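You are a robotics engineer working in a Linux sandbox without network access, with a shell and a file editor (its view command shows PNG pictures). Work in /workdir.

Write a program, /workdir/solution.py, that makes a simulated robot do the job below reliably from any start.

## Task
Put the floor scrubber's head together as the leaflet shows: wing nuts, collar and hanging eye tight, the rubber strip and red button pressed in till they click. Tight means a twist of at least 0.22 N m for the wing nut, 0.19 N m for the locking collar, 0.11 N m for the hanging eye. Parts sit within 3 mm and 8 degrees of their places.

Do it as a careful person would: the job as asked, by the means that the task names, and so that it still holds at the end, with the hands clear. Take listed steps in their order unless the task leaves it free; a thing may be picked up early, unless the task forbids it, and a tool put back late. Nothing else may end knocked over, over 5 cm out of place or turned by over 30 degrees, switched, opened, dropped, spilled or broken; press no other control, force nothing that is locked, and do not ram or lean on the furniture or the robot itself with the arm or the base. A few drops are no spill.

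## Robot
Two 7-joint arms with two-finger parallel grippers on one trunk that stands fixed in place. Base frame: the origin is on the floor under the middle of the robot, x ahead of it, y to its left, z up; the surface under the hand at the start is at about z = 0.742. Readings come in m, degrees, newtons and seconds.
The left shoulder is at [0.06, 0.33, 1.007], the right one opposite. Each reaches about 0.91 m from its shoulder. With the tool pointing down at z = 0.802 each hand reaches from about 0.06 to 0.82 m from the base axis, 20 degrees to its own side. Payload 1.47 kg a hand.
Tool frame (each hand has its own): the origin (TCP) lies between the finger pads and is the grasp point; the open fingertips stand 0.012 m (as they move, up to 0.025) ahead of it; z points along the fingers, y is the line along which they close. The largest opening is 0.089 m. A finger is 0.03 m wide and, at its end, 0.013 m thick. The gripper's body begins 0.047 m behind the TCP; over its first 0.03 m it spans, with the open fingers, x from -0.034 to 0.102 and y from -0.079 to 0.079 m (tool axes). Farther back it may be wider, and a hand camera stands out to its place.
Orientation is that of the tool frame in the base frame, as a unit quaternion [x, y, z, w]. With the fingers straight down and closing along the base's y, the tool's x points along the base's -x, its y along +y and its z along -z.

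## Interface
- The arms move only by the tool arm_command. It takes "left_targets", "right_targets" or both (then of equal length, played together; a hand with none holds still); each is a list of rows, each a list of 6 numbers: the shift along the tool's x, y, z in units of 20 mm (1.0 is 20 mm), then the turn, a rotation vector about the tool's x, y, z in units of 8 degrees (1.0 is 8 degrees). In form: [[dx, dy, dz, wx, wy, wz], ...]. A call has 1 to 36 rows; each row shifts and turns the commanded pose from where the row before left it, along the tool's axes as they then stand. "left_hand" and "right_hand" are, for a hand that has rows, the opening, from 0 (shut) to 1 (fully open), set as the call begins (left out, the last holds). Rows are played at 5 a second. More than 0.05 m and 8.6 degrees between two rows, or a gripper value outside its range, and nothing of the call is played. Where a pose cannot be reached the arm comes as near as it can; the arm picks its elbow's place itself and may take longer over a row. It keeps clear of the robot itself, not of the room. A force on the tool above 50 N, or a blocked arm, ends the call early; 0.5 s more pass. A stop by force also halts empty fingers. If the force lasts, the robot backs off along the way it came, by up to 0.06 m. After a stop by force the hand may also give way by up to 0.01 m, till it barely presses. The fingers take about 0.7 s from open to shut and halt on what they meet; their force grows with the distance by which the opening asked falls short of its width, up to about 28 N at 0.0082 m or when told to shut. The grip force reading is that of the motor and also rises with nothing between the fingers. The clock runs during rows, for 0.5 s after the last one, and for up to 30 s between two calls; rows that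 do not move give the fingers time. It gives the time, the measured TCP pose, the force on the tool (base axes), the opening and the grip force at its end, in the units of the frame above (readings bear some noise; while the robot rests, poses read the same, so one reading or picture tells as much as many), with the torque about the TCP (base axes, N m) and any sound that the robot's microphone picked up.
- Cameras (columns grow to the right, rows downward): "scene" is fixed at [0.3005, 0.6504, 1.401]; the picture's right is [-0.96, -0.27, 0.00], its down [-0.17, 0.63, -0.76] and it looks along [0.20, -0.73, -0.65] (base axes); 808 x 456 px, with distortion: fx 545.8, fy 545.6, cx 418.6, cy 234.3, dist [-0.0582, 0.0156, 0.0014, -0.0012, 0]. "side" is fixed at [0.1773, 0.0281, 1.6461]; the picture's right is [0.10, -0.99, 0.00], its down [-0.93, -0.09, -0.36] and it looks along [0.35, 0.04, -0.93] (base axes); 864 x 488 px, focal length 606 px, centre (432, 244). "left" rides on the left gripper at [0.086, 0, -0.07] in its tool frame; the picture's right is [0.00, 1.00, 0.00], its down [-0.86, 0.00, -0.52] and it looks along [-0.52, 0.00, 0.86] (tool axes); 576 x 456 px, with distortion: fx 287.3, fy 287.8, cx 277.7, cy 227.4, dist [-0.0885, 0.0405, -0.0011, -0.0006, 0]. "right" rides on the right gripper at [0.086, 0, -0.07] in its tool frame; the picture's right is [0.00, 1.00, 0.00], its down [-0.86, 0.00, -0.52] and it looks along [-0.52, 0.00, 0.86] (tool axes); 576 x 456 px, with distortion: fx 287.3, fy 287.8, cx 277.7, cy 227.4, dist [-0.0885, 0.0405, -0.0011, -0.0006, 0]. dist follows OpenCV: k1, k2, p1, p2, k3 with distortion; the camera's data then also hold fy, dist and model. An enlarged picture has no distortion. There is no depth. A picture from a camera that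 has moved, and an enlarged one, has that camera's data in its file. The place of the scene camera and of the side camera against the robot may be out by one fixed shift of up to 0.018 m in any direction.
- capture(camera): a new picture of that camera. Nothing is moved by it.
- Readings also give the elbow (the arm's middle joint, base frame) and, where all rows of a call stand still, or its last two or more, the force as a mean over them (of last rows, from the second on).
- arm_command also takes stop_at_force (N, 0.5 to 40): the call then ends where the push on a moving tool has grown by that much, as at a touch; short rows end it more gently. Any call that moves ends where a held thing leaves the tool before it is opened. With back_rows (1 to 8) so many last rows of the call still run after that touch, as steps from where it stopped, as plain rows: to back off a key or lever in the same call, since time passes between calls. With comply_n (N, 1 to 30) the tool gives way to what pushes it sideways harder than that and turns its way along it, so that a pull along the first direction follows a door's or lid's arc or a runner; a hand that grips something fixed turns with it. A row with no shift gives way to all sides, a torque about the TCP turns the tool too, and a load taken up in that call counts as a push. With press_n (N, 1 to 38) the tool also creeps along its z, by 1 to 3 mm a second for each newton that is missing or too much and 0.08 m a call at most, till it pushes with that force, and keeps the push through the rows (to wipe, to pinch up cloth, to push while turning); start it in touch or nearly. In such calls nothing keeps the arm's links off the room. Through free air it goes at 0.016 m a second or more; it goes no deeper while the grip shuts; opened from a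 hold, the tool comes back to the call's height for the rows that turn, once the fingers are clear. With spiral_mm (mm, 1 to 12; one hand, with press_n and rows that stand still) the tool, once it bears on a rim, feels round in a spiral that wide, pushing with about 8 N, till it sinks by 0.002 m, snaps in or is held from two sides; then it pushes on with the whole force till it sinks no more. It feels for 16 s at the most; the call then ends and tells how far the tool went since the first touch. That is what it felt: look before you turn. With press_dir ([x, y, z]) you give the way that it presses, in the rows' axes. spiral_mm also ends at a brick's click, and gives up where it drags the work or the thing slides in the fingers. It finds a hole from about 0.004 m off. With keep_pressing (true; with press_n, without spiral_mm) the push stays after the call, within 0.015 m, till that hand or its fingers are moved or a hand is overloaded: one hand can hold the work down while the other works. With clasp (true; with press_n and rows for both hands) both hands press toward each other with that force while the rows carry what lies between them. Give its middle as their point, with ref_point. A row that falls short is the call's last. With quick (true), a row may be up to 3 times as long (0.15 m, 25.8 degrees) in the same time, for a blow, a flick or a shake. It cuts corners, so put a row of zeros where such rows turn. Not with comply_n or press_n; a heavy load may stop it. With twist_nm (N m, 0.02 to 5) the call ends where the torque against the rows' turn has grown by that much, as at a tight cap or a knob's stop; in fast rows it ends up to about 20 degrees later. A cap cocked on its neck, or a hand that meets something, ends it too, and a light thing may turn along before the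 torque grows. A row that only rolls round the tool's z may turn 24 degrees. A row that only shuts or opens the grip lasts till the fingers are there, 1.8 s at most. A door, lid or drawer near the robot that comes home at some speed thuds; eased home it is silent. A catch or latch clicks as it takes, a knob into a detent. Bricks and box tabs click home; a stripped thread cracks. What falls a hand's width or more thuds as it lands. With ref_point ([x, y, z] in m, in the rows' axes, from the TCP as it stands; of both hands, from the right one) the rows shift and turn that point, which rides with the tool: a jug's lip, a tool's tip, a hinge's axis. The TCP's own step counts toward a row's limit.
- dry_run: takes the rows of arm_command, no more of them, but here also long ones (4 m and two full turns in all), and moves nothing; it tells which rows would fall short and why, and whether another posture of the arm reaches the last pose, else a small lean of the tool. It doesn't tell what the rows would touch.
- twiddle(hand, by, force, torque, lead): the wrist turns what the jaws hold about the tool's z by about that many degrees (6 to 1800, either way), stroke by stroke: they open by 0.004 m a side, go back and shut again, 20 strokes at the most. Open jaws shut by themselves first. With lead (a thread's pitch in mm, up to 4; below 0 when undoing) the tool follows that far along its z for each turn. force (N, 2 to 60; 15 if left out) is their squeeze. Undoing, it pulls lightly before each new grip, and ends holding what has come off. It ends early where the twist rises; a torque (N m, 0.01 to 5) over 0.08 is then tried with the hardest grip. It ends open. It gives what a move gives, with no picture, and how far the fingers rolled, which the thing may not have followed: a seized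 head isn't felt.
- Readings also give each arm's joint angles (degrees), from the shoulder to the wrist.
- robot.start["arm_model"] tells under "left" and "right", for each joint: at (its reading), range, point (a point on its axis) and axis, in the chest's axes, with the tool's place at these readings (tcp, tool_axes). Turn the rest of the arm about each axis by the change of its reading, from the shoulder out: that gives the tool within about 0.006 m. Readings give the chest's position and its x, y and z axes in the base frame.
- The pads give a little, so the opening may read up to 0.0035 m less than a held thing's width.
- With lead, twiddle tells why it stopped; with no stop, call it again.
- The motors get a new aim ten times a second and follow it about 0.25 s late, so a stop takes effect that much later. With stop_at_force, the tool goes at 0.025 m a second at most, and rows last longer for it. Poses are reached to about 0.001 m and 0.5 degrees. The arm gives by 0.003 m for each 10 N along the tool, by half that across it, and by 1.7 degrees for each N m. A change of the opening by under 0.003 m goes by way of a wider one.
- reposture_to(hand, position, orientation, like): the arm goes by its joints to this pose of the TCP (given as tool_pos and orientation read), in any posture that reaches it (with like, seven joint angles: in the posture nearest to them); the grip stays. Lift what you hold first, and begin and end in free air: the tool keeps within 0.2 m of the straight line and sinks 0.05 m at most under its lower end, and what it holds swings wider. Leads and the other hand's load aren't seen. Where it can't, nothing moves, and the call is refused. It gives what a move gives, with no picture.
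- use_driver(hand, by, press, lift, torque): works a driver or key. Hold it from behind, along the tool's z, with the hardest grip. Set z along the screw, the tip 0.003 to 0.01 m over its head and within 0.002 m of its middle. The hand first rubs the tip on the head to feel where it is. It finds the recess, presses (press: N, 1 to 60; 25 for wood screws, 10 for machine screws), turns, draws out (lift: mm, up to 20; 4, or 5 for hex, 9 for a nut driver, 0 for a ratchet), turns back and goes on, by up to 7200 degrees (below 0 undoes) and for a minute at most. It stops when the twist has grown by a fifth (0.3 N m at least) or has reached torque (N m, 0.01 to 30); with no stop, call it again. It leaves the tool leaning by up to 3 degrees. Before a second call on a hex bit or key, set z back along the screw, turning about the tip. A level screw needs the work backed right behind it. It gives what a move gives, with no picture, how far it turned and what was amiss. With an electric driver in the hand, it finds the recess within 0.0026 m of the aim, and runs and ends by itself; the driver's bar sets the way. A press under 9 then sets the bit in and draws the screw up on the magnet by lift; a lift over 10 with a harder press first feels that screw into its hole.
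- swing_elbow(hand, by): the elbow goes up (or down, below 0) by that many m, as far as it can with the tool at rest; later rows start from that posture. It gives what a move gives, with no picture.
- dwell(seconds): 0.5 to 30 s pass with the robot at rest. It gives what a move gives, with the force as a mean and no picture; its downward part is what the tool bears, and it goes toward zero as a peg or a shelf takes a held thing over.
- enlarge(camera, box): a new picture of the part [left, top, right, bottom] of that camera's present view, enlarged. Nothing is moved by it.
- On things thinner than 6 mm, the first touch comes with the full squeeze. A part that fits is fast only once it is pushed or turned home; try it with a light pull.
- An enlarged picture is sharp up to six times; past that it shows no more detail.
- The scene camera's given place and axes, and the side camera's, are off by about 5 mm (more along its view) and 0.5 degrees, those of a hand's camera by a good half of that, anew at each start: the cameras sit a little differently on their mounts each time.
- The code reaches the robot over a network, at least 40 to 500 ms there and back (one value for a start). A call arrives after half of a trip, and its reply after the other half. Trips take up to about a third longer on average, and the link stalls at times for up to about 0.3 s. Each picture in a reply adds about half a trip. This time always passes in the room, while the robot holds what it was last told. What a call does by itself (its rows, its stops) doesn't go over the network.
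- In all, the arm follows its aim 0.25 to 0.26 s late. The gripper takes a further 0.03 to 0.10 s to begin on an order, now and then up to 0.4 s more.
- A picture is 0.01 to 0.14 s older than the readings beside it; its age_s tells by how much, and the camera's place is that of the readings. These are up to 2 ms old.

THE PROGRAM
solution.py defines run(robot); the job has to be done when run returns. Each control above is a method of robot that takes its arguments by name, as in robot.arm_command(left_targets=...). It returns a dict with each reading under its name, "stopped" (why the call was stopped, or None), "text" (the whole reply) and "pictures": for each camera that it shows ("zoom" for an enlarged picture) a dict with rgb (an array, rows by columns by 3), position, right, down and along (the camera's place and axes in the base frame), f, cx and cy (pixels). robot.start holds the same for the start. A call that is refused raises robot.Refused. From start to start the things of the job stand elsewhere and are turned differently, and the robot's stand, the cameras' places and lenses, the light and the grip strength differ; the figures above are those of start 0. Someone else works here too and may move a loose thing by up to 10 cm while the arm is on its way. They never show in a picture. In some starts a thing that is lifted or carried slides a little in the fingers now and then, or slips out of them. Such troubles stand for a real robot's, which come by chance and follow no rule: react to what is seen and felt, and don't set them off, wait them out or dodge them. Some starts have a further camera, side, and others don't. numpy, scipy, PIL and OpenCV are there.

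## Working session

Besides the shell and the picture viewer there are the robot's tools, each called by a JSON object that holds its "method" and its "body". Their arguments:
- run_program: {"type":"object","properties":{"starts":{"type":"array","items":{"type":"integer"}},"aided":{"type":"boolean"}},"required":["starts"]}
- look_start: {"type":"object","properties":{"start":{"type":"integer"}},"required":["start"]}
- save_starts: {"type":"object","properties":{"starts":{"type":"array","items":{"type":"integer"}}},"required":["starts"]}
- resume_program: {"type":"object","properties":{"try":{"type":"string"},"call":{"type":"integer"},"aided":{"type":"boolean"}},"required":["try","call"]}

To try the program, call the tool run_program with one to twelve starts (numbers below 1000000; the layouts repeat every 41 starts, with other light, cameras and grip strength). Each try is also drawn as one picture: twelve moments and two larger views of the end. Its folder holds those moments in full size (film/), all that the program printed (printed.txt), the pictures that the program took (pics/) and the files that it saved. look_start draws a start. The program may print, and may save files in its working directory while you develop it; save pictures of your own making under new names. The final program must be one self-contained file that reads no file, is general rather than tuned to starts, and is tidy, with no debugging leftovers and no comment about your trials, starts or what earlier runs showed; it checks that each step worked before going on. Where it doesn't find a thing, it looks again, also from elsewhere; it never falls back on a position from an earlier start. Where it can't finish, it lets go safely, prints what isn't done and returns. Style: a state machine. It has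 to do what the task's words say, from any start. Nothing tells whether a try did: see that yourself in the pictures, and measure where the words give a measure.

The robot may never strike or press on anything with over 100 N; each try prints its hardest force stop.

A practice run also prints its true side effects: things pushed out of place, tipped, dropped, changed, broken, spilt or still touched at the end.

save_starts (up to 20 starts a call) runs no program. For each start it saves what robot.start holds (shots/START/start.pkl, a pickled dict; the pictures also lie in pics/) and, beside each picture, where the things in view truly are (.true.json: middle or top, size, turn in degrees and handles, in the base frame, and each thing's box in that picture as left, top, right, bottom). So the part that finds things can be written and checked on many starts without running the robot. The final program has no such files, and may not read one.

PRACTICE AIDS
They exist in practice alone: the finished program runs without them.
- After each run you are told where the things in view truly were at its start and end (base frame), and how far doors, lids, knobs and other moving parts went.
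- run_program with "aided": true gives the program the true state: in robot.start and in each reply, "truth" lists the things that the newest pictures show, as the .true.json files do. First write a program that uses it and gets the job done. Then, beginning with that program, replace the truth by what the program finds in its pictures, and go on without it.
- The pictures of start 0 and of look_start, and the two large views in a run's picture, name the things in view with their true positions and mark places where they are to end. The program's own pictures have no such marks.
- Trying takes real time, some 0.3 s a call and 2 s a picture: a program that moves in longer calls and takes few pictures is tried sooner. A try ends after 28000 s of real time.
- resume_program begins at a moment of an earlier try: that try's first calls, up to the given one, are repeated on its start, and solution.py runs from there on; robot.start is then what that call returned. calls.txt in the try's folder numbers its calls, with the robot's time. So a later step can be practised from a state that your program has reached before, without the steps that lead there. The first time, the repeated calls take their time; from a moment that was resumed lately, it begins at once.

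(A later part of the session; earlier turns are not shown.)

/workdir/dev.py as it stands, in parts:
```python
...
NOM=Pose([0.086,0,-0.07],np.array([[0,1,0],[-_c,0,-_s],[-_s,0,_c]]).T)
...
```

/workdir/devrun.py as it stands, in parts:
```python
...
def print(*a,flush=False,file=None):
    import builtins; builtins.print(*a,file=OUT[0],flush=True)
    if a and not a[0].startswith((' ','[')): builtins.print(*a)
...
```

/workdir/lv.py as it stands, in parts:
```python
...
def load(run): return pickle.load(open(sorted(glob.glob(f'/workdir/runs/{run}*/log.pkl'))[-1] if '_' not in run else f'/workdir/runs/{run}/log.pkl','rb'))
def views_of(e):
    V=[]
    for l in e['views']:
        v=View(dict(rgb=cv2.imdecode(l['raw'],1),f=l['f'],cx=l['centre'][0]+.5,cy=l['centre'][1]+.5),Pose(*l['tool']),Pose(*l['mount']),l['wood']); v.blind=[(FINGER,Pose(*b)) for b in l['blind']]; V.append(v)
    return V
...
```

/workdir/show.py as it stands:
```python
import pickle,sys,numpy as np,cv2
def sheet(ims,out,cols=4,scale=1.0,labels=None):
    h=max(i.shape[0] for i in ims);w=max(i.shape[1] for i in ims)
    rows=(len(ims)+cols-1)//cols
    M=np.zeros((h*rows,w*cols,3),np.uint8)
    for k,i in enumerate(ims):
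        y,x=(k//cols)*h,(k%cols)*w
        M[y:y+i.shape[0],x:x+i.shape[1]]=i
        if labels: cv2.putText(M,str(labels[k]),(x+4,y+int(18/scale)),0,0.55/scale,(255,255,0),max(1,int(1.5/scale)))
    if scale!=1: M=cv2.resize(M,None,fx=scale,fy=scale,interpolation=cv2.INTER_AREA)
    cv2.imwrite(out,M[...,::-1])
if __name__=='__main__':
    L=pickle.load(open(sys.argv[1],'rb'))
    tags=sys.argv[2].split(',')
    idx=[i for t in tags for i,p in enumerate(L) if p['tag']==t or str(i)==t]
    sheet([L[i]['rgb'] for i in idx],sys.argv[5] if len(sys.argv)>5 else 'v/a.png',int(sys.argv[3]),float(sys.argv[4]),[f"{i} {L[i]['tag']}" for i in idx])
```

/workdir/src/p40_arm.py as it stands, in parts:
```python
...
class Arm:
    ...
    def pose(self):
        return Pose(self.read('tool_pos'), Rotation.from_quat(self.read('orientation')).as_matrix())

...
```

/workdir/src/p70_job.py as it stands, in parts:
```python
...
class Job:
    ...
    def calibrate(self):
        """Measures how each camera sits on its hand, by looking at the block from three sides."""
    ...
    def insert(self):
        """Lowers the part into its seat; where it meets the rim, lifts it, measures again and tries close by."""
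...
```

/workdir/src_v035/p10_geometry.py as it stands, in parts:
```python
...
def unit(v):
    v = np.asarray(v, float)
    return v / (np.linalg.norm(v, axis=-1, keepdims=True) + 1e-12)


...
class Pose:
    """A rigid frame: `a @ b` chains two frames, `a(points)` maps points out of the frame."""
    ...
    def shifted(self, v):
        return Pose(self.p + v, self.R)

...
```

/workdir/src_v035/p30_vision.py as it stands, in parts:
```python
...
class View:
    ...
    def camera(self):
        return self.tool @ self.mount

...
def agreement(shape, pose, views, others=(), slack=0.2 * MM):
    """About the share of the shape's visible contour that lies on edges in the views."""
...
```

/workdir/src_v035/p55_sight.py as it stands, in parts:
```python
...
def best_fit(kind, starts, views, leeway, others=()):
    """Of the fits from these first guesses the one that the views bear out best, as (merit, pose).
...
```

```bash
cd /workdir && cat src/p30*.py src/p35*.py
```

```text
# ---------------------------------------------------------------- pictures and model fitting

FIXED_POINT = 4096


def logarithm(rgb, floor):
    """The logarithm of a picture, in which shade matters little; in fixed point, to save memory."""
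    return cv2.LUT(rgb, np.int16(np.round(FIXED_POINT * np.log(np.arange(256) + floor))))


def sample(image, pixels):
    """A fixed-point image's values at a grid of pixels."""
    return cv2.remap(image, np.float32(pixels), None, cv2.INTER_LINEAR) / np.float32(FIXED_POINT)


class View:
    """An undistorted picture, with the tool's frame when it was taken and the camera's frame on the tool."""

    def __init__(self, picture, tool, mount, wood):
        self.tool, self.rgb = tool, np.ascontiguousarray(picture['rgb'])
        self.f, self.centre = picture['f'], np.array([picture['cx'], picture['cy']]) - 0.5
        self.size = np.array(self.rgb.shape[1::-1])
        self.blind = []
        self.adjust(mount, wood)

    def adjust(self, mount, wood):
        """Takes the camera's frame, and the redness and yellowness of the wooden board; finds the board's brightness."""
        self.mount, self.wood = mount, np.float32([0, *wood])
        some = self.tones(logarithm(self.rgb[::8, ::8], 8) / FIXED_POINT)
        self.wood[0] = np.average(some[..., 0], weights=np.exp(-(some[..., 1:] ** 2).sum(2) / 0.003) + 1e-4)

    @property
    def camera(self):
        return self.tool @ self.mount

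    def project(self, points):
        q = self.camera.inv(points)
        return q[..., :2] / np.maximum(q[..., 2:], 1e-3) * self.f + self.centre

    def scale(self, point):
        """Pixels for each metre at that point."""
        return self.f / max(self.camera.inv(point)[2], 0.02)

    def sees(self, points, others=()):
        """Which points lie in the picture, hidden neither by the fingers nor by other (shape, pose) pairs."""
        pixels = self.project(points)
        seen = np.all((pixels > 3) & (pixels < self.size - 4), axis=-1)
        columns, rows = pixels[seen].astype(int).T
        seen[seen] = self.rgb[rows, columns].any(1)
        for shape, pose in [*self.blind, *others]:
            if seen.any():
                seen[seen] = ~shape.hides(pose.inv(self.camera.p), pose.inv(points[seen]))
        return seen

    def slopes(self):
        """Colour gradients along the columns and the rows."""
        image = cv2.GaussianBlur(logarithm(self.rgb, 25), (0, 0), 0.8)
        return [cv2.Scharr(image, -1, dx, 1 - dx, scale=1 / 32) for dx in (1, 0)]

    def tones(self, logarithms):
        """Brightness, redness and yellowness, against those of the wooden board."""
        r, g, b = np.moveaxis(logarithms, -1, 0)
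        return np.stack([(r + g + b) / 3, r - g, g - b], axis=-1) - self.wood

    def tones_at(self, points):
        pixels = np.float32(self.project(points))[None]
        return self.tones(logarithm(cv2.remap(self.rgb, pixels, None, cv2.INTER_LINEAR), 8)[0] / FIXED_POINT)

    def contour(self, shape, pose, others=()):
        """The shape's visible edge points, with their pixels, normals and drawn lengths in the picture."""
        index = shape.outline(pose.inv(self.camera.p))
        index = index[self.sees(pose(shape.points[index]), others)]
        points = pose(shape.points[index])
        pixels = self.project(points)
        along = self.project(points + shape.stretches[index] @ pose.R.T) - pixels
        return points, pixels, unit(along[:, ::-1] * [1, -1]), np.linalg.norm(along, axis=1)

    def edge_profiles(self, pixels, normals, reach):
        """How clearly an edge crosses each normal (0 to 1, and raw), pixel by pixel to both sides."""
        steps = np.arange(-reach, reach + 1)
        line = pixels[:, None] + steps[:, None] * normals[:, None]
        tangents = normals[:, ::-1] * [1, -1]
        lines = np.concatenate([line + k * tangents[:, None] for k in (-1.5, 0, 1.5)])
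        gx, gy = (sample(slope, lines).reshape(3, *line.shape[:2], 3).mean(0) for slope in self.slopes)
        across = np.linalg.norm(gx * normals[:, None, :1] + gy * normals[:, None, 1:], axis=2)
        whole = np.sqrt((gx ** 2 + gy ** 2).sum(2)) + 1e-6
        return across ** 2 / (across ** 2 + EDGE_CONTRAST ** 2) * (across / whole) ** 8, across

    def edge_offsets(self, pixels, normals, spread):
        """For each contour point the way to the likeliest edge, in pixels, and how clear that edge is."""
        reach = int(np.ceil(2.5 * spread)) + 1
        clear, raw = self.edge_profiles(pixels, normals, reach)
        steps = np.arange(1 - reach, reach)
        before, here, after = raw[:, :-2], raw[:, 1:-1], raw[:, 2:]
        merit = clear[:, 1:-1] * ((here >= before) & (here > after))
        best = (merit * here ** 0.25 * np.exp(-0.5 * (steps / spread) ** 2)).argmax(1)
        pick = np.arange(len(pixels)), best
        fine = 0.5 * (before - after)[pick] / np.minimum((before - 2 * here + after)[pick], -1e-9)
        return steps[best] + np.clip(fine, -0.5, 0.5), merit[pick]


EDGE_CONTRAST = 0.025
EDGE_NOISE = 0.12 * MM

# How far a fit may be expected to shift (mm) and turn (degrees), and over how many mm it looks for edges.
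LEVEL, UPRIGHT = (6, 6, 0.3, 0.12, 0.12, 12), (6, 6, 3, 0, 0, 12)
ASKEW, FREE = (6, 6, 4, 0.2, 0.2, 3), (4, 4, 3, 10, 10, 12)
COARSE, FINE = (3.0, 2.0, 1.2, 0.7), (1.2, 0.7, 0.4, 0.25, 0.15)


def measure_edges(view, shape, pose, spread, others=()):
    """Matches of a shape's contour with the picture: points, pixels' normals, offsets in pixels and weights."""
    points, pixels, normals, lengths = view.contour(shape, pose, others)
    if len(points) < 5:
        return None
    spread = max(spread * view.scale(pose(shape.centre)), 1.2)
    offsets, clear = view.edge_offsets(pixels, normals, spread)
    return points, normals, offsets, lengths / lengths.mean() * clear / (1 + (offsets / spread) ** 2) ** 2


def pixel_slopes(view, points, normals):
    """How far each contour pixel moves along its normal for a shift of its point."""
    camera = view.camera
    q = camera.inv(points)
    inner = np.c_[normals, -np.einsum('ij,ij->i', normals, q[:, :2]) / q[:, 2]]
    return (inner * view.f / q[:, 2:]) @ camera.R.T


def fit(shape, pose, views, leeway, spreads, others=(), frame=None):
    """Draws the shape onto the edges in the views; the leeway holds along the axes of `frame`."""
    frame = frame or Pose(pose(shape.centre))
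    scale = np.r_[np.multiply(leeway[:3], MM), np.radians(leeway[3:])]
    inner, x = frame.inv @ pose, np.zeros(6)
    for spread in np.repeat(spreads, 2) * MM:
        pivot = frame(x[:3] * scale[:3])
        H, g = np.eye(6), -x
        for view in views:
            found = measure_edges(view, shape, pose, spread, others)
            if found:
                points, normals, offsets, weights = found
                slopes = pixel_slopes(view, points, normals)
                J = np.c_[slopes @ frame.R, np.cross(points - pivot, slopes) @ frame.R] * scale
                noise = max(max(EDGE_NOISE, 0.3 * spread) * view.scale(pivot), 0.5)
                weights = weights * min(0.3, 14 / len(weights)) / noise ** 2
                H = H + J.T @ (J * weights[:, None])
                g = g + J.T @ (offsets * weights)
        x = x + np.linalg.solve(H, g)
        pose = frame @ Pose().nudged(x * scale) @ inner
    return pose


def all_round(values, normals, weights):
    """The weighted mean of values along a contour, lowered where only edges of one direction bear it out."""
    weights = weights / weights.sum()
    sizes, axes = np.linalg.eigh((normals.T * weights) @ normals)
    u, v = (normals @ axes / np.sqrt(sizes + 0.01)).T
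    mean, c, s = np.tensordot(np.float32([u * u + v * v, u * u - v * v, 2 * u * v] * weights / 2), values, 1)
    return mean - 0.6 * np.hypot(c, s)


def agreement(shape, pose, views, others=(), slack=0.2 * MM):
    """About the share of the shape's visible contour that lies on edges in the views."""
    shares, weights = [0.0], [0.3 * shape.radius]
    for view in views:
        points, pixels, normals, lengths = view.contour(shape, pose, others)
        if len(points) >= 5:
            scale = view.scale(pose(shape.centre))
            spread = max(slack * scale, 1.0)
            offsets, clear = view.edge_offsets(pixels, normals, spread)
            shares.append(all_round(clear * np.exp(-0.5 * (offsets / spread) ** 2), normals, lengths))
            weights.append(lengths.sum() / scale)
    return float(np.average(shares, weights=weights))


def calibrate(shape, start, guesses, views):
    """Fits a level shape and the camera's frame on the tool together, from a free fit in each view; gives both."""
    first = views[0].mount
    leeway = np.r_[20 * MM, 20 * MM, 0.1, np.full(3, 3 * MM), np.full(3, 0.004)]

    def frames(x):
        step = x * leeway
        return start.nudged(np.r_[step[:2], 0, 0, 0, step[2]]), first.nudged(step[3:])

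    def misses(x, matches):
        pose, mount = frames(x)
        rows = [4 * x]
        for view, points, pixels, normals, weights in matches:
            view.mount = mount
            rows.append(((view.project(pose(points)) - pixels) * normals).sum(1) * np.sqrt(weights))
        return np.concatenate(rows)

    x = np.zeros(9)
    for spread in (0.2, 0.4, 0.3, 0.2, 0.15):
        matches = []
        for view, guess in zip(views, guesses):
            found = measure_edges(view, shape, guess, spread * MM)
            if found:
                points, normals, offsets, weights = found
                matches.append((view, guess.inv(points), view.project(points) + offsets[:, None] * normals,
                                normals, weights))
        x = least_squares(misses, x, args=(matches,), loss='soft_l1').x
        pose, mount = frames(x)
        guesses = [pose] * len(views)
        for view in views:
            view.mount = mount
    return pose, mount


# ---------------------------------------------------------------- finding things

DIRECTIONS = 12
ROUND = 0


def resting(shape, R, level):
    """The shape turned by R and at rest on that level, with its middle over the origin."""
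    return Pose([*-(R @ shape.centre)[:2], level - (shape.corners @ R[2]).min()], R)


class Kind:
    """What a thing looks like, and the ways in which it can lie: (tilt about its x, period of its yaw)."""

    def __init__(self, name, shape, tone, spread, ways, pixel=1.0):
        self.name, self.shape, self.ways, self.pixel = name, shape, ways, pixel * MM
        self.tone, self.spread = np.float32(tone), np.float32(spread)
        self.round = (0, ROUND) in ways

    def likeness(self, tones):
        return np.exp(-0.5 * (((tones - self.tone) / self.spread) ** 2).sum(-1))

    def stances(self, level):
        step = np.degrees(3.2 * self.pixel / self.shape.radius)
        return [resting(self.shape, turn(Z, yaw) @ turn(X, tilt), level) for tilt, period in self.ways
                for yaw in np.linspace(0, period, int(period / step) + 1, endpoint=False)]

    def around(self, pose, degrees):
        """The pose, moved over the origin and turned to both sides about the vertical."""
        middle = pose(self.shape.centre)
        count = int(np.radians(degrees) * self.shape.radius / (3 * self.pixel) + 0.9)
        return [pose.turned(turn(Z, yaw), middle).shifted(middle * [-1, -1, 0])
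                for yaw in np.linspace(-degrees, degrees, 2 * count + 1) * bool(count)]


class Overhead:
    """A view redrawn from straight above: one layer for each direction of edge, and one for the kind's colour."""

    def __init__(self, view, kind, low, high, level, others):
        self.view, self.low, self.level, self.pixel = view, low, level, kind.pixel
        xs, ys = (np.arange(a, b + 2 * kind.pixel, kind.pixel) for a, b in zip(low, high))
        grid = np.dstack([*np.meshgrid(xs, ys, indexing='ij'), np.full((len(xs), len(ys)), level)])
        pixels = view.project(grid).astype(np.float32)
        free = view.rgb.any(2).astype(np.uint8)
        for shape, pose in [*view.blind, *others]:
            cv2.fillConvexPoly(free, cv2.convexHull(view.project(pose(shape.corners)).astype(np.int32)), 0)
        self.free = cv2.erode(cv2.remap(free, pixels, None, cv2.INTER_NEAREST), np.ones((5, 5)))
        blur = max(0.5, 0.45 * kind.pixel * view.scale(grid.mean((0, 1))))
        tones = view.tones(sample(cv2.GaussianBlur(logarithm(view.rgb, 8), (0, 0), blur), pixels))
        gx, gy = (cv2.Scharr(tones * np.float32([1, 2, 2]), -1, dx, 1 - dx, scale=1 / 32) for dx in (0, 1))
        xx, xy, yy = (gx * gx).sum(2), (gx * gy).sum(2), (gy * gy).sum(2)
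        self.layers = np.empty((DIRECTIONS + 1, *self.free.shape), np.float32)
        for k, a in enumerate(np.arange(DIRECTIONS) * np.pi / DIRECTIONS):
            across = np.float32(np.cos(a) ** 2) * xx + np.float32(np.sin(2 * a)) * xy + np.float32(np.sin(a) ** 2) * yy
            clear = across / (across + 0.03 ** 2) * (across / (xx + yy + 1e-9)) ** 4
            clear = cv2.GaussianBlur(clear, (0, 0), 0.7)
            self.layers[k] = (clear - 0.6 * cv2.blur(clear, (11, 11))) * self.free
        colour = kind.likeness(tones)
        self.coloured = (colour > 0.5) * self.free
        around = cv2.blur(colour, (2 * int(1.2 * kind.shape.radius / kind.pixel) + 1,) * 2)
        self.layers[-1] = (colour - 0.2 - 0.6 * around) * self.free

    def cells(self, points):
        """Where the points show in the layers."""
        eye = self.view.camera.p
        return ((eye + (points - eye) * (self.level - eye[2]) / (points - eye)[:, 2:])[:, :2] - self.low) / self.pixel

    def scores(self, shape, pose, half):
        """How well the shape's edges and its colour match, for each shift of the pose by up to `half` cells."""
        index = shape.facing(pose.inv(self.view.camera.p))
        cells = self.cells(pose(shape.points[index]))
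        along = self.cells(pose(shape.points[index] + shape.stretches[index])) - cells
        drawn = np.cumsum(np.linalg.norm(along, axis=1))
        count = 60 + int(600 * shape.radius)
        some = np.searchsorted(drawn, (np.arange(count) + 0.5) / count * drawn[-1])
        cells, along = cells[some], along[some]
        layer = np.round(np.arctan2(along[:, 0], -along[:, 1]) / np.pi * DIRECTIONS).astype(int) % DIRECTIONS
        windows = sliding_window_view(self.layers, (2 * half + 1, 2 * half + 1), (1, 2))
        edge, skin = (np.clip(np.round(c).astype(int) - half, 0, np.array(windows.shape[1:3]) - 1).T
                      for c in (cells, self.cells(pose(shape.skin))))
        return (all_round(windows[layer, edge[0], edge[1]], unit(along), np.ones(count))
                + 0.3 * windows[-1, skin[0], skin[1]].mean(0))


def search(kind, stances, views, low, high, others=(), count=6):
    """The likeliest poses of a kind whose middle lies between two corners, roughly and best first."""
    shape, low, high = kind.shape, np.asarray(low[:2]), np.asarray(high[:2])
    level = np.mean([stance(shape.points)[:, 2].mean() for stance in stances[:: len(stances) // 5 + 1]])
    margin = shape.radius + 0.03
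    sheets = [Overhead(view, kind, low - margin, high + margin, level, others) for view in views]
    widest = min(0.17 * min(view.camera.p[2] - level for view in views) * kind.pixel / MM, 70 * kind.pixel)
    tiles = np.ceil((high - low) / widest).astype(int)
    half = int(((high - low) / tiles).max() / 2 / kind.pixel) + 1
    found = []
    for tile in np.ndindex(*tiles):
        middle = np.r_[low + (np.array(tile) + 0.5) * (high - low) / tiles, 0]
        i, j = np.round((middle[:2] - low + margin) / kind.pixel).astype(int)
        reach = half + int(0.8 * shape.radius / kind.pixel)
        patch = np.s_[max(i - reach, 0):i + reach, max(j - reach, 0):j + reach]
        useful = [sheet for sheet in sheets if sheet.free[patch].mean() > 0.1]
        if sum(sheet.coloured[patch].sum() for sheet in useful) < 40:
            continue
        for stance in stances:
            scores = sum(sheet.scores(shape, stance.shifted(middle), half) for sheet in useful) / max(len(useful), 1.5)
            best = np.array(np.unravel_index(scores.argmax(), scores.shape))
            found.append((scores.max(), stance.shifted(middle + np.r_[(best - half) * kind.pixel, 0])))
    chosen = []
    for _, pose in sorted(found, key=lambda item: -item[0]):
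        if len(chosen) < count and all(np.linalg.norm(pose(shape.centre) - other(shape.centre)) > 0.012
                                       or angle(pose.axis, other.axis) > 30 for other in chosen):
            chosen.append(pose)
    return chosen


def colouring(kind, pose, views, others=()):
    """How much of the shape has the kind's colour in the views, from 0 to 1."""
    skin = pose(kind.shape.skin)
    tones = np.concatenate([view.tones_at(skin)[view.sees(skin, others)] for view in views])
    return kind.likeness(tones).mean() if len(tones) else 0.0


def merit(kind, pose, views, others=()):
    """How well edges and colour in the views bear a pose out, from 0 to 1."""
    return agreement(kind.shape, pose, views, others, 0.35 * MM) * min(1.0, colouring(kind, pose, views, others) / 0.5)


BOARD_KIND = Kind('board', BOARD, (0, 0, 0), (9, 9, 9), [], 2.0)
BLOCK_KIND = Kind('scrubber block', BLOCK, (0.1, 0.05, 0.1), (0.6, 0.12, 0.12), [(0, 360)], 2.5)
GAUGE_KIND = Kind('gauge', GAUGE, BLOCK_KIND.tone, BLOCK_KIND.spread, [], 2.5)
PLATE_KIND = Kind('socket plate', PLATE, (-0.4, -0.45, 0.03), (0.7, 0.2, 0.12), [(0, 180), (92.7, 360)], 2.0)
NUT_KIND = Kind('wing nut', NUT, (-0.1, -0.08, -0.14), (0.9, 0.08, 0.08), [(0, 180), (97.4, 360)])
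COLLET_KIND = Kind('collet', COLLET, (0.2, -0.1, -0.13), (0.6, 0.08, 0.08),
                   [(0, ROUND), (73.5, 360), (101.9, 360), (180, ROUND)], 1.2)
COLLAR_KIND = Kind('locking collar', COLLAR, (-0.62, -0.1, -0.16), (0.4, 0.08, 0.09),
                   [(0, ROUND), (90, 360), (180, ROUND)], 1.3)
EYE_KIND = Kind('hanging eye', EYE, (-0.2, 0.1, 0.38), (0.8, 0.13, 0.19), [(0, 180), (98.7, 360)])
BUTTON_KIND = Kind('red button', BUTTON, (-0.3, 0.55, -0.08), (0.7, 0.24, 0.14),
                   [(0, ROUND), (63.4, 360), (90, 360), (180, ROUND)])
STRIP_KIND = Kind('rubber strip', STRIP, (-0.62, -0.09, -0.15), (0.4, 0.08, 0.09), [(0, 180), (90, 360)], 1.8)
```

```bash
cd /workdir && cat lv.py && python lv.py 035_start70:7 3 1.0
```

```text
"""lv.py run ids [cols scale] : draw logged fits"""
from dev import *
import dev
def load(run): return pickle.load(open(sorted(glob.glob(f'/workdir/runs/{run}*/log.pkl'))[-1] if '_' not in run else f'/workdir/runs/{run}/log.pkl','rb'))
def views_of(e):
    V=[]
    for l in e['views']:
        v=View(dict(rgb=cv2.imdecode(l['raw'],1),f=l['f'],cx=l['centre'][0]+.5,cy=l['centre'][1]+.5),Pose(*l['tool']),Pose(*l['mount']),l['wood']); v.blind=[(FINGER,Pose(*b)) for b in l['blind']]; V.append(v)
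    return V
def others_of(e): return [(getattr(dev,n),Pose(p,R)) for n,p,R in e['others']]
if __name__=='__main__':
    ims=[];lab=[]
    for spec in sys.argv[1].split('+'):
        run,ids=spec.split(':'); L=load(run)
        for i in ids.split(','):
            i,*ks=i.split('.'); e=L[int(i)]
            for k,v in enumerate(views_of(e)):
                if ks and str(k) not in ks: continue
                ims.append(draw(v,[(getattr(dev,e['shape']),Pose(*e['pose']))],others_of(e))); lab.append(f"{i}.{k} {e['tag']}")
    sheet(ims,'v/a.png',int(sys.argv[2]) if len(sys.argv)>2 else 4,float(sys.argv[3]) if len(sys.argv)>3 else .6,lab)
```

View /workdir/v/a.png

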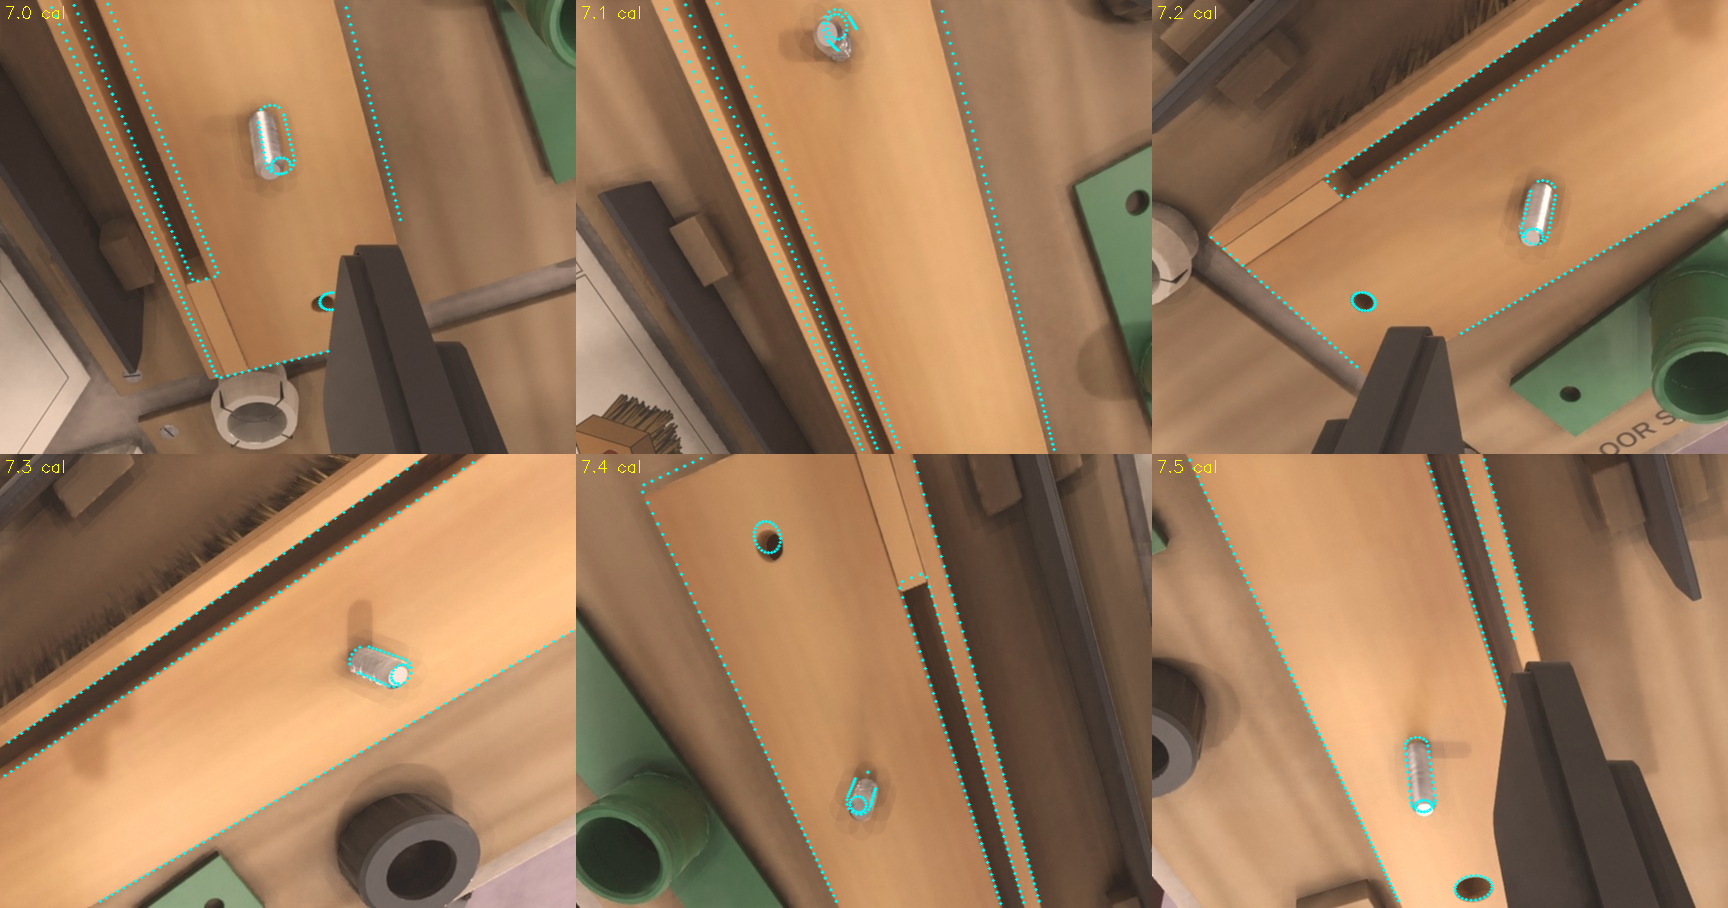

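```bash
cd /workdir && cat > /tmp/t30.py <<'E'
import sys; sys.path.insert(0,'/workdir')
from lv import *
def pair_fit(pose,pair,wide):
    starts=[pose.shifted(f*MM*unit(pose.p-pair[0].camera.p)) for f in range(-8,9,4)] if not wide else [pose@Pose((x*MM,y*MM,0)) for x,y in((0,0),(3,0),(-3,0),(0,3),(0,-3))]
    return best_fit(GAUGE_KIND,starts,pair,ASKEW)
def score(block,V): return [round(agreement(GAUGE,block,V[k:k+2]),2) for k in(0,2,4)]
fs=sorted(glob.glob('/workdir/runs/03[0-5]*/log.pkl'))[int(sys.argv[1])::2]
for f in fs:
    L=pickle.load(open(f,'rb'))
    for i,e in enumerate(L):
        if e['tag']!='cal' or not all(x['tag']=='level' for x in L[i-3:i]): continue
        t0=time.time(); V=[];G=[];Q=[]
        for x in L[i-3:i]:
            pair=views_of(x); level=Pose(*x['pose']); q,g=pair_fit(level,pair,0); V+=pair; G+=[g,g]; Q.append(round(q,2))
        first=V[0].mount; b,m=calibrate(GAUGE,level,G,V); s1=score(b,V); o=f'{f.split("/")[-2]} {i} {np.array(Q)} {np.array(s1)} {rel(NOM,m)}'
        if min(s1)<.5:
          for it in range(2):
            R=[pair_fit(b,V[k:k+2],1) for k in(0,2,4)]
            for v in V: v.mount=m
            G=[g for q,g in R for _ in(0,1)]
            b,m=calibrate(GAUGE,b,G,V); o+=f'\n      -> {np.array([q for q,g in R])} {np.array(score(b,V))} {rel(NOM,m)}'
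        print(o,flush=True)
E
export OMP_NUM_THREADS=1 OPENBLAS_NUM_THREADS=1
(timeout 560 python /tmp/t30.py 0 > /tmp/a.txt 2>&1 &  timeout 560 python /tmp/t30.py 1 > /tmp/b.txt 2>&1; wait; cat /tmp/a.txt /tmp/b.txt)
```

```text
Traceback (most recent call last):
  File "/tmp/t30.py", line 15, in <module>
    first=V[0].mount; b,m=calibrate(GAUGE,level,G,V); s1=score(b,V); o=f'{f.split("/")[-2]} {i} {np.array(Q)} {np.array(s1)} {rel(NOM,m)}'
                                                                                                                              ^^^
NameError: name 'rel' is not defined
Traceback (most recent call last):
  File "/tmp/t30.py", line 15, in <module>
    first=V[0].mount; b,m=calibrate(GAUGE,level,G,V); s1=score(b,V); o=f'{f.split("/")[-2]} {i} {np.array(Q)} {np.array(s1)} {rel(NOM,m)}'
                                                                                                                              ^^^
NameError: name 'rel' is not defined
```

```bash
cd /workdir && cat >> dev.py <<'E'
def rel(a,b):
    d=a.inv@b; return f"d{d.p*1000} r{Rotation.from_matrix(d.R).as_rotvec(degrees=True)}"
E
export OMP_NUM_THREADS=1 OPENBLAS_NUM_THREADS=1
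(timeout 560 python /tmp/t30.py 0 > /tmp/a.txt 2>&1 &  timeout 560 python /tmp/t30.py 1 > /tmp/b.txt 2>&1; wait; cat /tmp/a.txt /tmp/b.txt)
```

```text
030_start16 3 [0.64 0.71 0.68] [0.41 0.67 0.65] d[ 1.76  1.09 -2.63] r[ 0.08 -0.24  0.6 ]
      -> [0.65 0.71 0.67] [0.41 0.67 0.64] d[ 1.82  1.07 -2.63] r[ 0.08 -0.27  0.68]
      -> [0.65 0.71 0.67] [0.42 0.67 0.65] d[ 1.88  1.04 -2.64] r[ 0.07 -0.3   0.72]
030_start16 7 [0.62 0.69 0.64] [0.55 0.64 0.65] d[ 0.13  0.25 -8.44] r[0.05 0.15 0.12]
030_start29 3 [0.68 0.67 0.72] [0.66 0.45 0.73] d[-4.05 -0.94  6.07] r[-0.02  0.07 -0.04]
      -> [0.7  0.68 0.75] [0.67 0.45 0.73] d[-4.07 -0.96  6.07] r[-0.02  0.07 -0.04]
      -> [0.71 0.68 0.75] [0.66 0.45 0.73] d[-4.07 -0.97  6.07] r[-0.03  0.07 -0.04]
030_start29 7 [0.65 0.64 0.63] [0.63 0.56 0.51] d[-0.28 -1.71  6.88] r[-0.05 -0.04 -0.09]
031_start0 3 [0.67 0.63 0.7 ] [0.57 0.62 0.67] d[-1.04  0.65  3.8 ] r[-0.05 -0.13 -0.12]
031_start0 7 [0.67 0.65 0.61] [0.55 0.55 0.58] d[0.14 0.79 2.44] r[ 0.05  0.07 -0.04]
031_start12 3 [0.64 0.61 0.72] [0.36 0.59 0.65] d[ 0.06 -2.79  5.99] r[ 0.24 -0.03 -0.08]
      -> [0.64 0.61 0.71] [0.36 0.59 0.66] d[ 0.15 -2.75  5.99] r[ 0.25 -0.06 -0.05]
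      -> [0.64 0.61 0.71] [0.36 0.59 0.66] d[ 0.2  -2.74  5.99] r[ 0.25 -0.08 -0.02]
031_start12 7 [0.66 0.69 0.7 ] [0.56 0.55 0.67] d[ 0.17 -2.77 -3.64] r[ 0.18  0.13 -0.05]
031_start23 3 [0.64 0.68 0.6 ] [0.47 0.67 0.58] d[-3.36  0.91 -1.62] r[-0.35 -0.15 -0.08]
      -> [0.69 0.69 0.65] [0.49 0.67 0.58] d[-3.3   0.85 -1.63] r[-0.37 -0.17 -0.1 ]
      -> [0.69 0.69 0.65] [0.49 0.67 0.57] d[-3.27  0.83 -1.63] r[-0.38 -0.18 -0.1 ]
031_start23 7 [0.62 0.66 0.62] [0.55 0.51 0.57] d[ 2.2   0.31 -3.28] r[0.26 0.02 0.02]
031_start29 3 [0.7  0.63 0.72] [0.62 0.46 0.72] d[-3.76 -1.46  6.16] r[-0.14  0.02 -0.08]
      -> [0.7  0.65 0.76] [0.63 0.47 0.72] d[-3.75 -1.49  6.17] r[-0.15  0.02 -0.09]
      -> [0.7  0.65 0.76] [0.63 0.47 0.72] d[-3.76 -1.5   6.17] r[-0.15  0.03 -0.09]
031_start29 7 [0.65 0.63 0.63] [0.57 0.59 0.58] d[-0.35 -2.07  7.09] r[-0.17 -0.06 -0.11]
032_start1 3 [0.69 0.66 0.67] [0.69 0.62 0.64] d[-1.56  2.35 -4.32] r[ 0.29 -0.05 -0.04]
032_start1 7 [0.61 0.65 0.65] [0.59 0.41 0.65] d[ 1.9  -0.37 -5.24] r[-0.21  0.04 -0.03]
      -> [0.62 0.68 0.74] [0.59 0.41 0.66] d[ 1.82 -0.42 -5.25] r[-0.23  0.06 -0.02]
      -> [0.62 0.68 0.74] [0.59 0.41 0.66] d[ 1.79 -0.43 -5.25] r[-0.23  0.07 -0.01]
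032_start27 3 [0.7  0.64 0.69] [0.64 0.57 0.66] d[ 1.77 -2.56 -2.26] r[-0.17 -0.18  0.05]
032_start27 7 [0.7  0.64 0.76] [0.53 0.65 0.72] d[-2.12  0.95 -3.55] r[0.11 0.02 0.02]
032_start5 3 [0.68 0.67 0.7 ] [0.68 0.48 0.65] d[-0.1  -1.01  1.57] r[ 0.13  0.11 -0.11]
      -> [0.7  0.67 0.7 ] [0.68 0.48 0.65] d[-0.08 -0.97  1.58] r[ 0.14  0.1  -0.1 ]
      -> [0.71 0.67 0.7 ] [0.68 0.48 0.65] d[-0.07 -0.96  1.58] r[ 0.14  0.09 -0.09]
032_start5 7 [0.64 0.66 0.71] [0.55 0.6  0.69] d[ 0.2  -2.15 -2.94] r[-0.21  0.16 -0.1 ]
032_start68 3 [0.53 0.66 0.66] [0.69 0.52 0.63] d[-2.36 -2.86  5.33] r[ 0.04 -0.07 -0.08]
032_start68 7 [0.65 0.66 0.68] [0.57 0.62 0.72] d[ 2.46  0.52 -1.25] r[ 0.04  0.01 -0.07]
035_start20 3 [0.66 0.62 0.73] [0.55 0.57 0.67] d[ 1.27  0.17 -5.47] r[ 0.09 -0.34  0.22]
035_start20 7 [0.65 0.66 0.73] [0.52 0.61 0.41] d[-1.25  0.21  0.51] r[ 0.05 -0.16 -0.23]
      -> [0.68 0.65 0.74] [0.52 0.61 0.4 ] d[-1.21  0.18  0.52] r[ 0.04 -0.18 -0.24]
      -> [0.68 0.65 0.74] [0.52 0.61 0.39] d[-1.19  0.17  0.52] r[ 0.04 -0.18 -0.24]
035_start24 3 [0.68 0.56 0.61] [0.64 0.6  0.58] d[-1.79  3.34  4.68] r[-0.09 -0.12 -0.05]
035_start24 7 [0.61 0.65 0.61] [0.59 0.62 0.63] d[-0.35  0.26  0.45] r[ 0.14 -0.27 -0.21]
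035_start28 3 [0.63 0.53 0.7 ] [0.37 0.38 0.65] d[ 2.53 -2.72 -0.89] r[-0.12 -0.01  0.31]
      -> [0.63 0.56 0.7 ] [0.37 0.37 0.66] d[ 2.62 -2.79 -0.86] r[-0.14 -0.05  0.39]
      -> [0.63 0.56 0.7 ] [0.36 0.37 0.66] d[ 2.67 -2.82 -0.86] r[-0.15 -0.07  0.43]
035_start28 7 [0.66 0.66 0.72] [0.57 0.6  0.69] d[ 0.32 -3.45 -1.38] r[ 0.08 -0.24 -0.17]
035_start48 3 [0.64 0.62 0.68] [0.63 0.58 0.59] d[-1.56 -1.02 -7.23] r[-0.05 -0.12 -0.06]
035_start48 7 [0.65 0.65 0.6 ] [0.56 0.57 0.57] d[-2.78  1.16  4.59] r[-0.12  0.29  0.05]
035_start68 3 [0.72 0.69 0.7 ] [0.47 0.64 0.66] d[-2.37 -3.45  5.04] r[-0.05 -0.08 -0.08]
      -> [0.72 0.7  0.7 ] [0.47 0.64 0.65] d[-2.32 -3.49  5.04] r[-0.06 -0.09 -0.09]
      -> [0.72 0.69 0.7 ] [0.47 0.64 0.65] d[-2.3  -3.5   5.04] r[-0.06 -0.09 -0.1 ]
035_start68 7 [0.66 0.65 0.68] [0.58 0.63 0.73] d[ 2.36  1.17 -1.22] r[ 0.2   0.03 -0.08]
030_start19 3 [0.72 0.66 0.66] [0.62 0.56 0.45] d[1.02 0.81 3.15] r[ 0.35 -0.16 -0.17]
      -> [0.72 0.67 0.69] [0.6  0.58 0.46] d[1.1  0.85 3.18] r[ 0.36 -0.18 -0.19]
      -> [0.72 0.67 0.69] [0.6  0.58 0.46] d[1.13 0.86 3.17] r[ 0.37 -0.19 -0.2 ]
030_start19 7 [0.67 0.64 0.71] [0.66 0.61 0.69] d[ 0.57 -1.7  -2.07] r[0.19 0.1  0.13]
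030_start8 3 [0.63 0.64 0.77] [0.51 0.47 0.74] d[ 0.6   2.3  -1.46] r[0.14 0.04 0.11]
      -> [0.64 0.62 0.78] [0.51 0.47 0.74] d[ 0.62  2.31 -1.46] r[0.15 0.03 0.15]
      -> [0.64 0.62 0.78] [0.51 0.47 0.74] d[ 0.64  2.31 -1.45] r[0.15 0.02 0.17]
030_start8 7 [0.66 0.66 0.7 ] [0.32 0.58 0.67] d[ 1.19 -3.04 -0.12] r[0.02 0.12 0.09]
      -> [0.66 0.65 0.71] [0.33 0.57 0.67] d[ 1.14 -3.11 -0.11] r[0.   0.14 0.1 ]
      -> [0.66 0.65 0.71] [0.33 0.57 0.66] d[ 1.11 -3.13 -0.11] r[-0.01  0.15  0.1 ]
031_start11 3 [0.7  0.67 0.69] [0.59 0.64 0.43] d[-0.39  1.72  1.46] r[ 0.23 -0.01 -0.04]
      -> [0.7  0.66 0.7 ] [0.59 0.64 0.43] d[-0.4   1.77  1.46] r[ 0.24 -0.01 -0.01]
      -> [0.7  0.66 0.7 ] [0.58 0.64 0.43] d[-0.39  1.79  1.45] r[ 0.25 -0.02  0.02]
031_start11 7 [0.61 0.64 0.61] [0.65 0.61 0.62] d[ 2.38  0.35 -3.63] r[-0.05  0.48  0.19]
031_start17 3 [0.59 0.63 0.7 ] [0.48 0.57 0.68] d[ 2.06 -2.9  -2.44] r[0.43 0.02 0.42]
      -> [0.64 0.61 0.72] [0.5  0.58 0.68] d[ 2.1  -2.85 -2.46] r[0.45 0.   0.49]
      -> [0.64 0.61 0.72] [0.5  0.58 0.68] d[ 2.14 -2.83 -2.45] r[ 0.45 -0.01  0.53]
031_start17 7 [0.67 0.7  0.74] [0.64 0.63 0.71] d[ 1.34 -1.19 -1.71] r[-0.01 -0.03 -0.04]
031_start27 3 [0.7  0.63 0.69] [0.61 0.46 0.66] d[ 1.2  -2.79 -2.19] r[-0.24 -0.04  0.12]
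      -> [0.71 0.65 0.69] [0.6  0.48 0.66] d[ 1.16 -2.86 -2.2 ] r[-0.26 -0.03  0.13]
      -> [0.71 0.65 0.69] [0.6  0.48 0.66] d[ 1.14 -2.87 -2.2 ] r[-0.26 -0.03  0.13]
031_start27 7 [0.71 0.64 0.77] [0.49 0.63 0.74] d[-2.04  0.75 -3.75] r[ 0.02 -0.    0.02]
      -> [0.7  0.67 0.75] [0.49 0.63 0.73] d[-2.11  0.77 -3.75] r[0.02 0.02 0.03]
      -> [0.71 0.67 0.75] [0.49 0.63 0.73] d[-2.13  0.78 -3.75] r[0.02 0.02 0.03]
031_start9 3 [0.68 0.64 0.71] [0.58 0.56 0.64] d[-0.29 -0.78  5.33] r[-0.22 -0.17  0.02]
031_start9 8 [0.7  0.67 0.7 ] [0.56 0.55 0.66] d[ 0.63 -0.11  5.38] r[-0.09 -0.37 -0.1 ]
031_start9 12 [0.63 0.67 0.72] [0.44 0.58 0.7 ] d[ 1.71 -1.48 -4.68] r[ 0.01 -0.07  0.07]
      -> [0.65 0.66 0.73] [0.44 0.59 0.7 ] d[ 1.75 -1.55 -4.69] r[-0.01 -0.08  0.08]
      -> [0.65 0.66 0.73] [0.44 0.59 0.71] d[ 1.78 -1.58 -4.69] r[-0.02 -0.09  0.08]
032_start17 3 [0.61 0.6  0.7 ] [0.53 0.56 0.69] d[ 2.01 -3.06 -2.38] r[0.38 0.06 0.19]
032_start17 7 [0.66 0.7  0.74] [0.6  0.6  0.68] d[ 1.23 -1.64 -1.82] r[-0.09 -0.05 -0.05]
032_start29 3 [0.68 0.67 0.73] [0.5  0.56 0.72] d[-3.68 -0.88  6.13] r[ 0.02 -0.02 -0.09]
032_start29 7 [0.65 0.64 0.62] [0.62 0.57 0.45] d[-0.68 -1.19  7.17] r[ 0.06  0.06 -0.03]
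      -> [0.64 0.65 0.62] [0.62 0.55 0.45] d[-0.7  -1.18  7.17] r[ 0.07  0.06 -0.03]
      -> [0.64 0.65 0.62] [0.62 0.56 0.45] d[-0.71 -1.17  7.17] r[ 0.07  0.06 -0.03]
032_start58 3 [0.69 0.66 0.74] [0.34 0.52 0.54] d[1.3  0.71 3.25] r[0.14 0.12 0.11]
      -> [0.69 0.65 0.75] [0.34 0.53 0.54] d[1.29 0.76 3.25] r[0.16 0.12 0.13]
      -> [0.69 0.65 0.75] [0.34 0.52 0.56] d[1.3  0.78 3.25] r[0.16 0.11 0.15]
032_start58 7 [0.66 0.65 0.68] [0.57 0.58 0.63] d[ 0.78 -0.91  5.22] r[-0.09  0.07  0.15]
032_start70 3 [0.7  0.68 0.73] [0.61 0.66 0.68] d[-0.25 -1.43  6.21] r[-0.13 -0.03 -0.24]
032_start70 7 [0.53 0.46 0.58] [0.64 0.59 0.59] d[ 2.87 -1.35  4.3 ] r[-0.1   0.36  0.12]
032_start70 11 [0.69 0.75 0.79] [0.32 0.71 0.76] d[-1.4  -1.14  6.19] r[-0.08  0.14  0.05]
      -> [0.7  0.74 0.79] [0.33 0.71 0.76] d[-1.35 -1.12  6.18] r[-0.07  0.12  0.1 ]
      -> [0.7  0.74 0.79] [0.34 0.71 0.76] d[-1.29 -1.12  6.18] r[-0.07  0.1   0.14]
032_start70 15 [0.49 0.51 0.54] [0.67 0.63 0.65] d[ 2.95 -1.41  4.52] r[-0.16  0.31  0.1 ]
035_start22 3 [0.66 0.62 0.7 ] [0.42 0.48 0.64] d[-1.42  0.8   1.76] r[ 0.06 -0.09  0.02]
      -> [0.66 0.61 0.7 ] [0.43 0.47 0.64] d[-1.35  0.85  1.75] r[ 0.07 -0.11  0.01]
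      -> [0.65 0.63 0.7 ] [0.43 0.47 0.64] d[-1.3   0.86  1.75] r[ 0.08 -0.12  0.02]
035_start22 7 [0.64 0.69 0.68] [0.37 0.64 0.68] d[ 0.03 -2.53 -7.06] r[-0.13 -0.02  0.02]
      -> [0.66 0.69 0.7 ] [0.38 0.63 0.68] d[ 0.02 -2.58 -7.08] r[-0.14 -0.01  0.02]
      -> [0.66 0.69 0.7 ] [0.38 0.63 0.68] d[ 0.   -2.59 -7.08] r[-0.15 -0.01  0.01]
035_start25 3 [0.68 0.62 0.71] [0.58 0.52 0.68] d[ 0.3  -1.66  6.39] r[ 0.08 -0.25 -0.23]
035_start25 7 [0.65 0.62 0.67] [0.62 0.51 0.59] d[-2.57  1.17  0.  ] r[0.24 0.08 0.14]
035_start45 3 [0.56 0.6  0.64] [0.54 0.48 0.68] d[-0.62 -2.79  0.3 ] r[ 0.12 -0.09  0.11]
      -> [0.56 0.6  0.67] [0.54 0.48 0.68] d[-0.58 -2.77  0.31] r[ 0.13 -0.1   0.14]
      -> [0.56 0.6  0.67] [0.54 0.48 0.68] d[-0.55 -2.77  0.31] r[ 0.13 -0.12  0.16]
035_start45 7 [0.68 0.69 0.69] [0.68 0.63 0.68] d[-3.55  1.49 -1.36] r[-0.15 -0.13  0.04]
035_start67 3 [0.66 0.53 0.65] [0.64 0.61 0.67] d[0.17 0.64 1.45] r[ 0.07 -0.38 -0.13]
035_start67 7 [0.67 0.65 0.68] [0.63 0.58 0.66] d[ 1.45 -2.83 -1.81] r[-0.23  0.03  0.05]
035_start70 3 [0.67 0.68 0.7 ] [0.51 0.59 0.69] d[-0.76 -0.84  6.21] r[ 0.    0.01 -0.11]
035_start70 7 [0.23 0.45 0.57] [0.12 0.32 0.27] d[2.32 1.57 5.07] r[0.38 0.31 0.1 ]
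      -> [0.5  0.49 0.55] [0.61 0.54 0.44] d[ 2.64 -1.15  4.46] r[-0.02  0.41  0.16]
      -> [0.54 0.5  0.58] [0.61 0.53 0.49] d[ 2.54 -1.25  4.47] r[-0.05  0.44  0.18]
035_start70 11 [0.68 0.75 0.79] [0.49 0.7  0.74] d[-1.04 -1.07  6.18] r[-0.04  0.12 -0.01]
      -> [0.68 0.74 0.79] [0.49 0.7  0.74] d[-1.06 -1.12  6.18] r[-0.06  0.12  0.01]
      -> [0.68 0.75 0.79] [0.49 0.7  0.74] d[-1.05 -1.14  6.18] r[-0.06  0.11  0.02]
035_start70 15 [0.48 0.53 0.54] [0.57 0.63 0.32] d[ 2.25 -1.75  4.42] r[-0.19  0.54  0.22]
      -> [0.5  0.53 0.54] [0.58 0.63 0.32] d[ 2.18 -1.78  4.43] r[-0.19  0.56  0.21]
      -> [0.5  0.53 0.54] [0.59 0.63 0.32] d[ 2.14 -1.78  4.43] r[-0.19  0.57  0.21]
```

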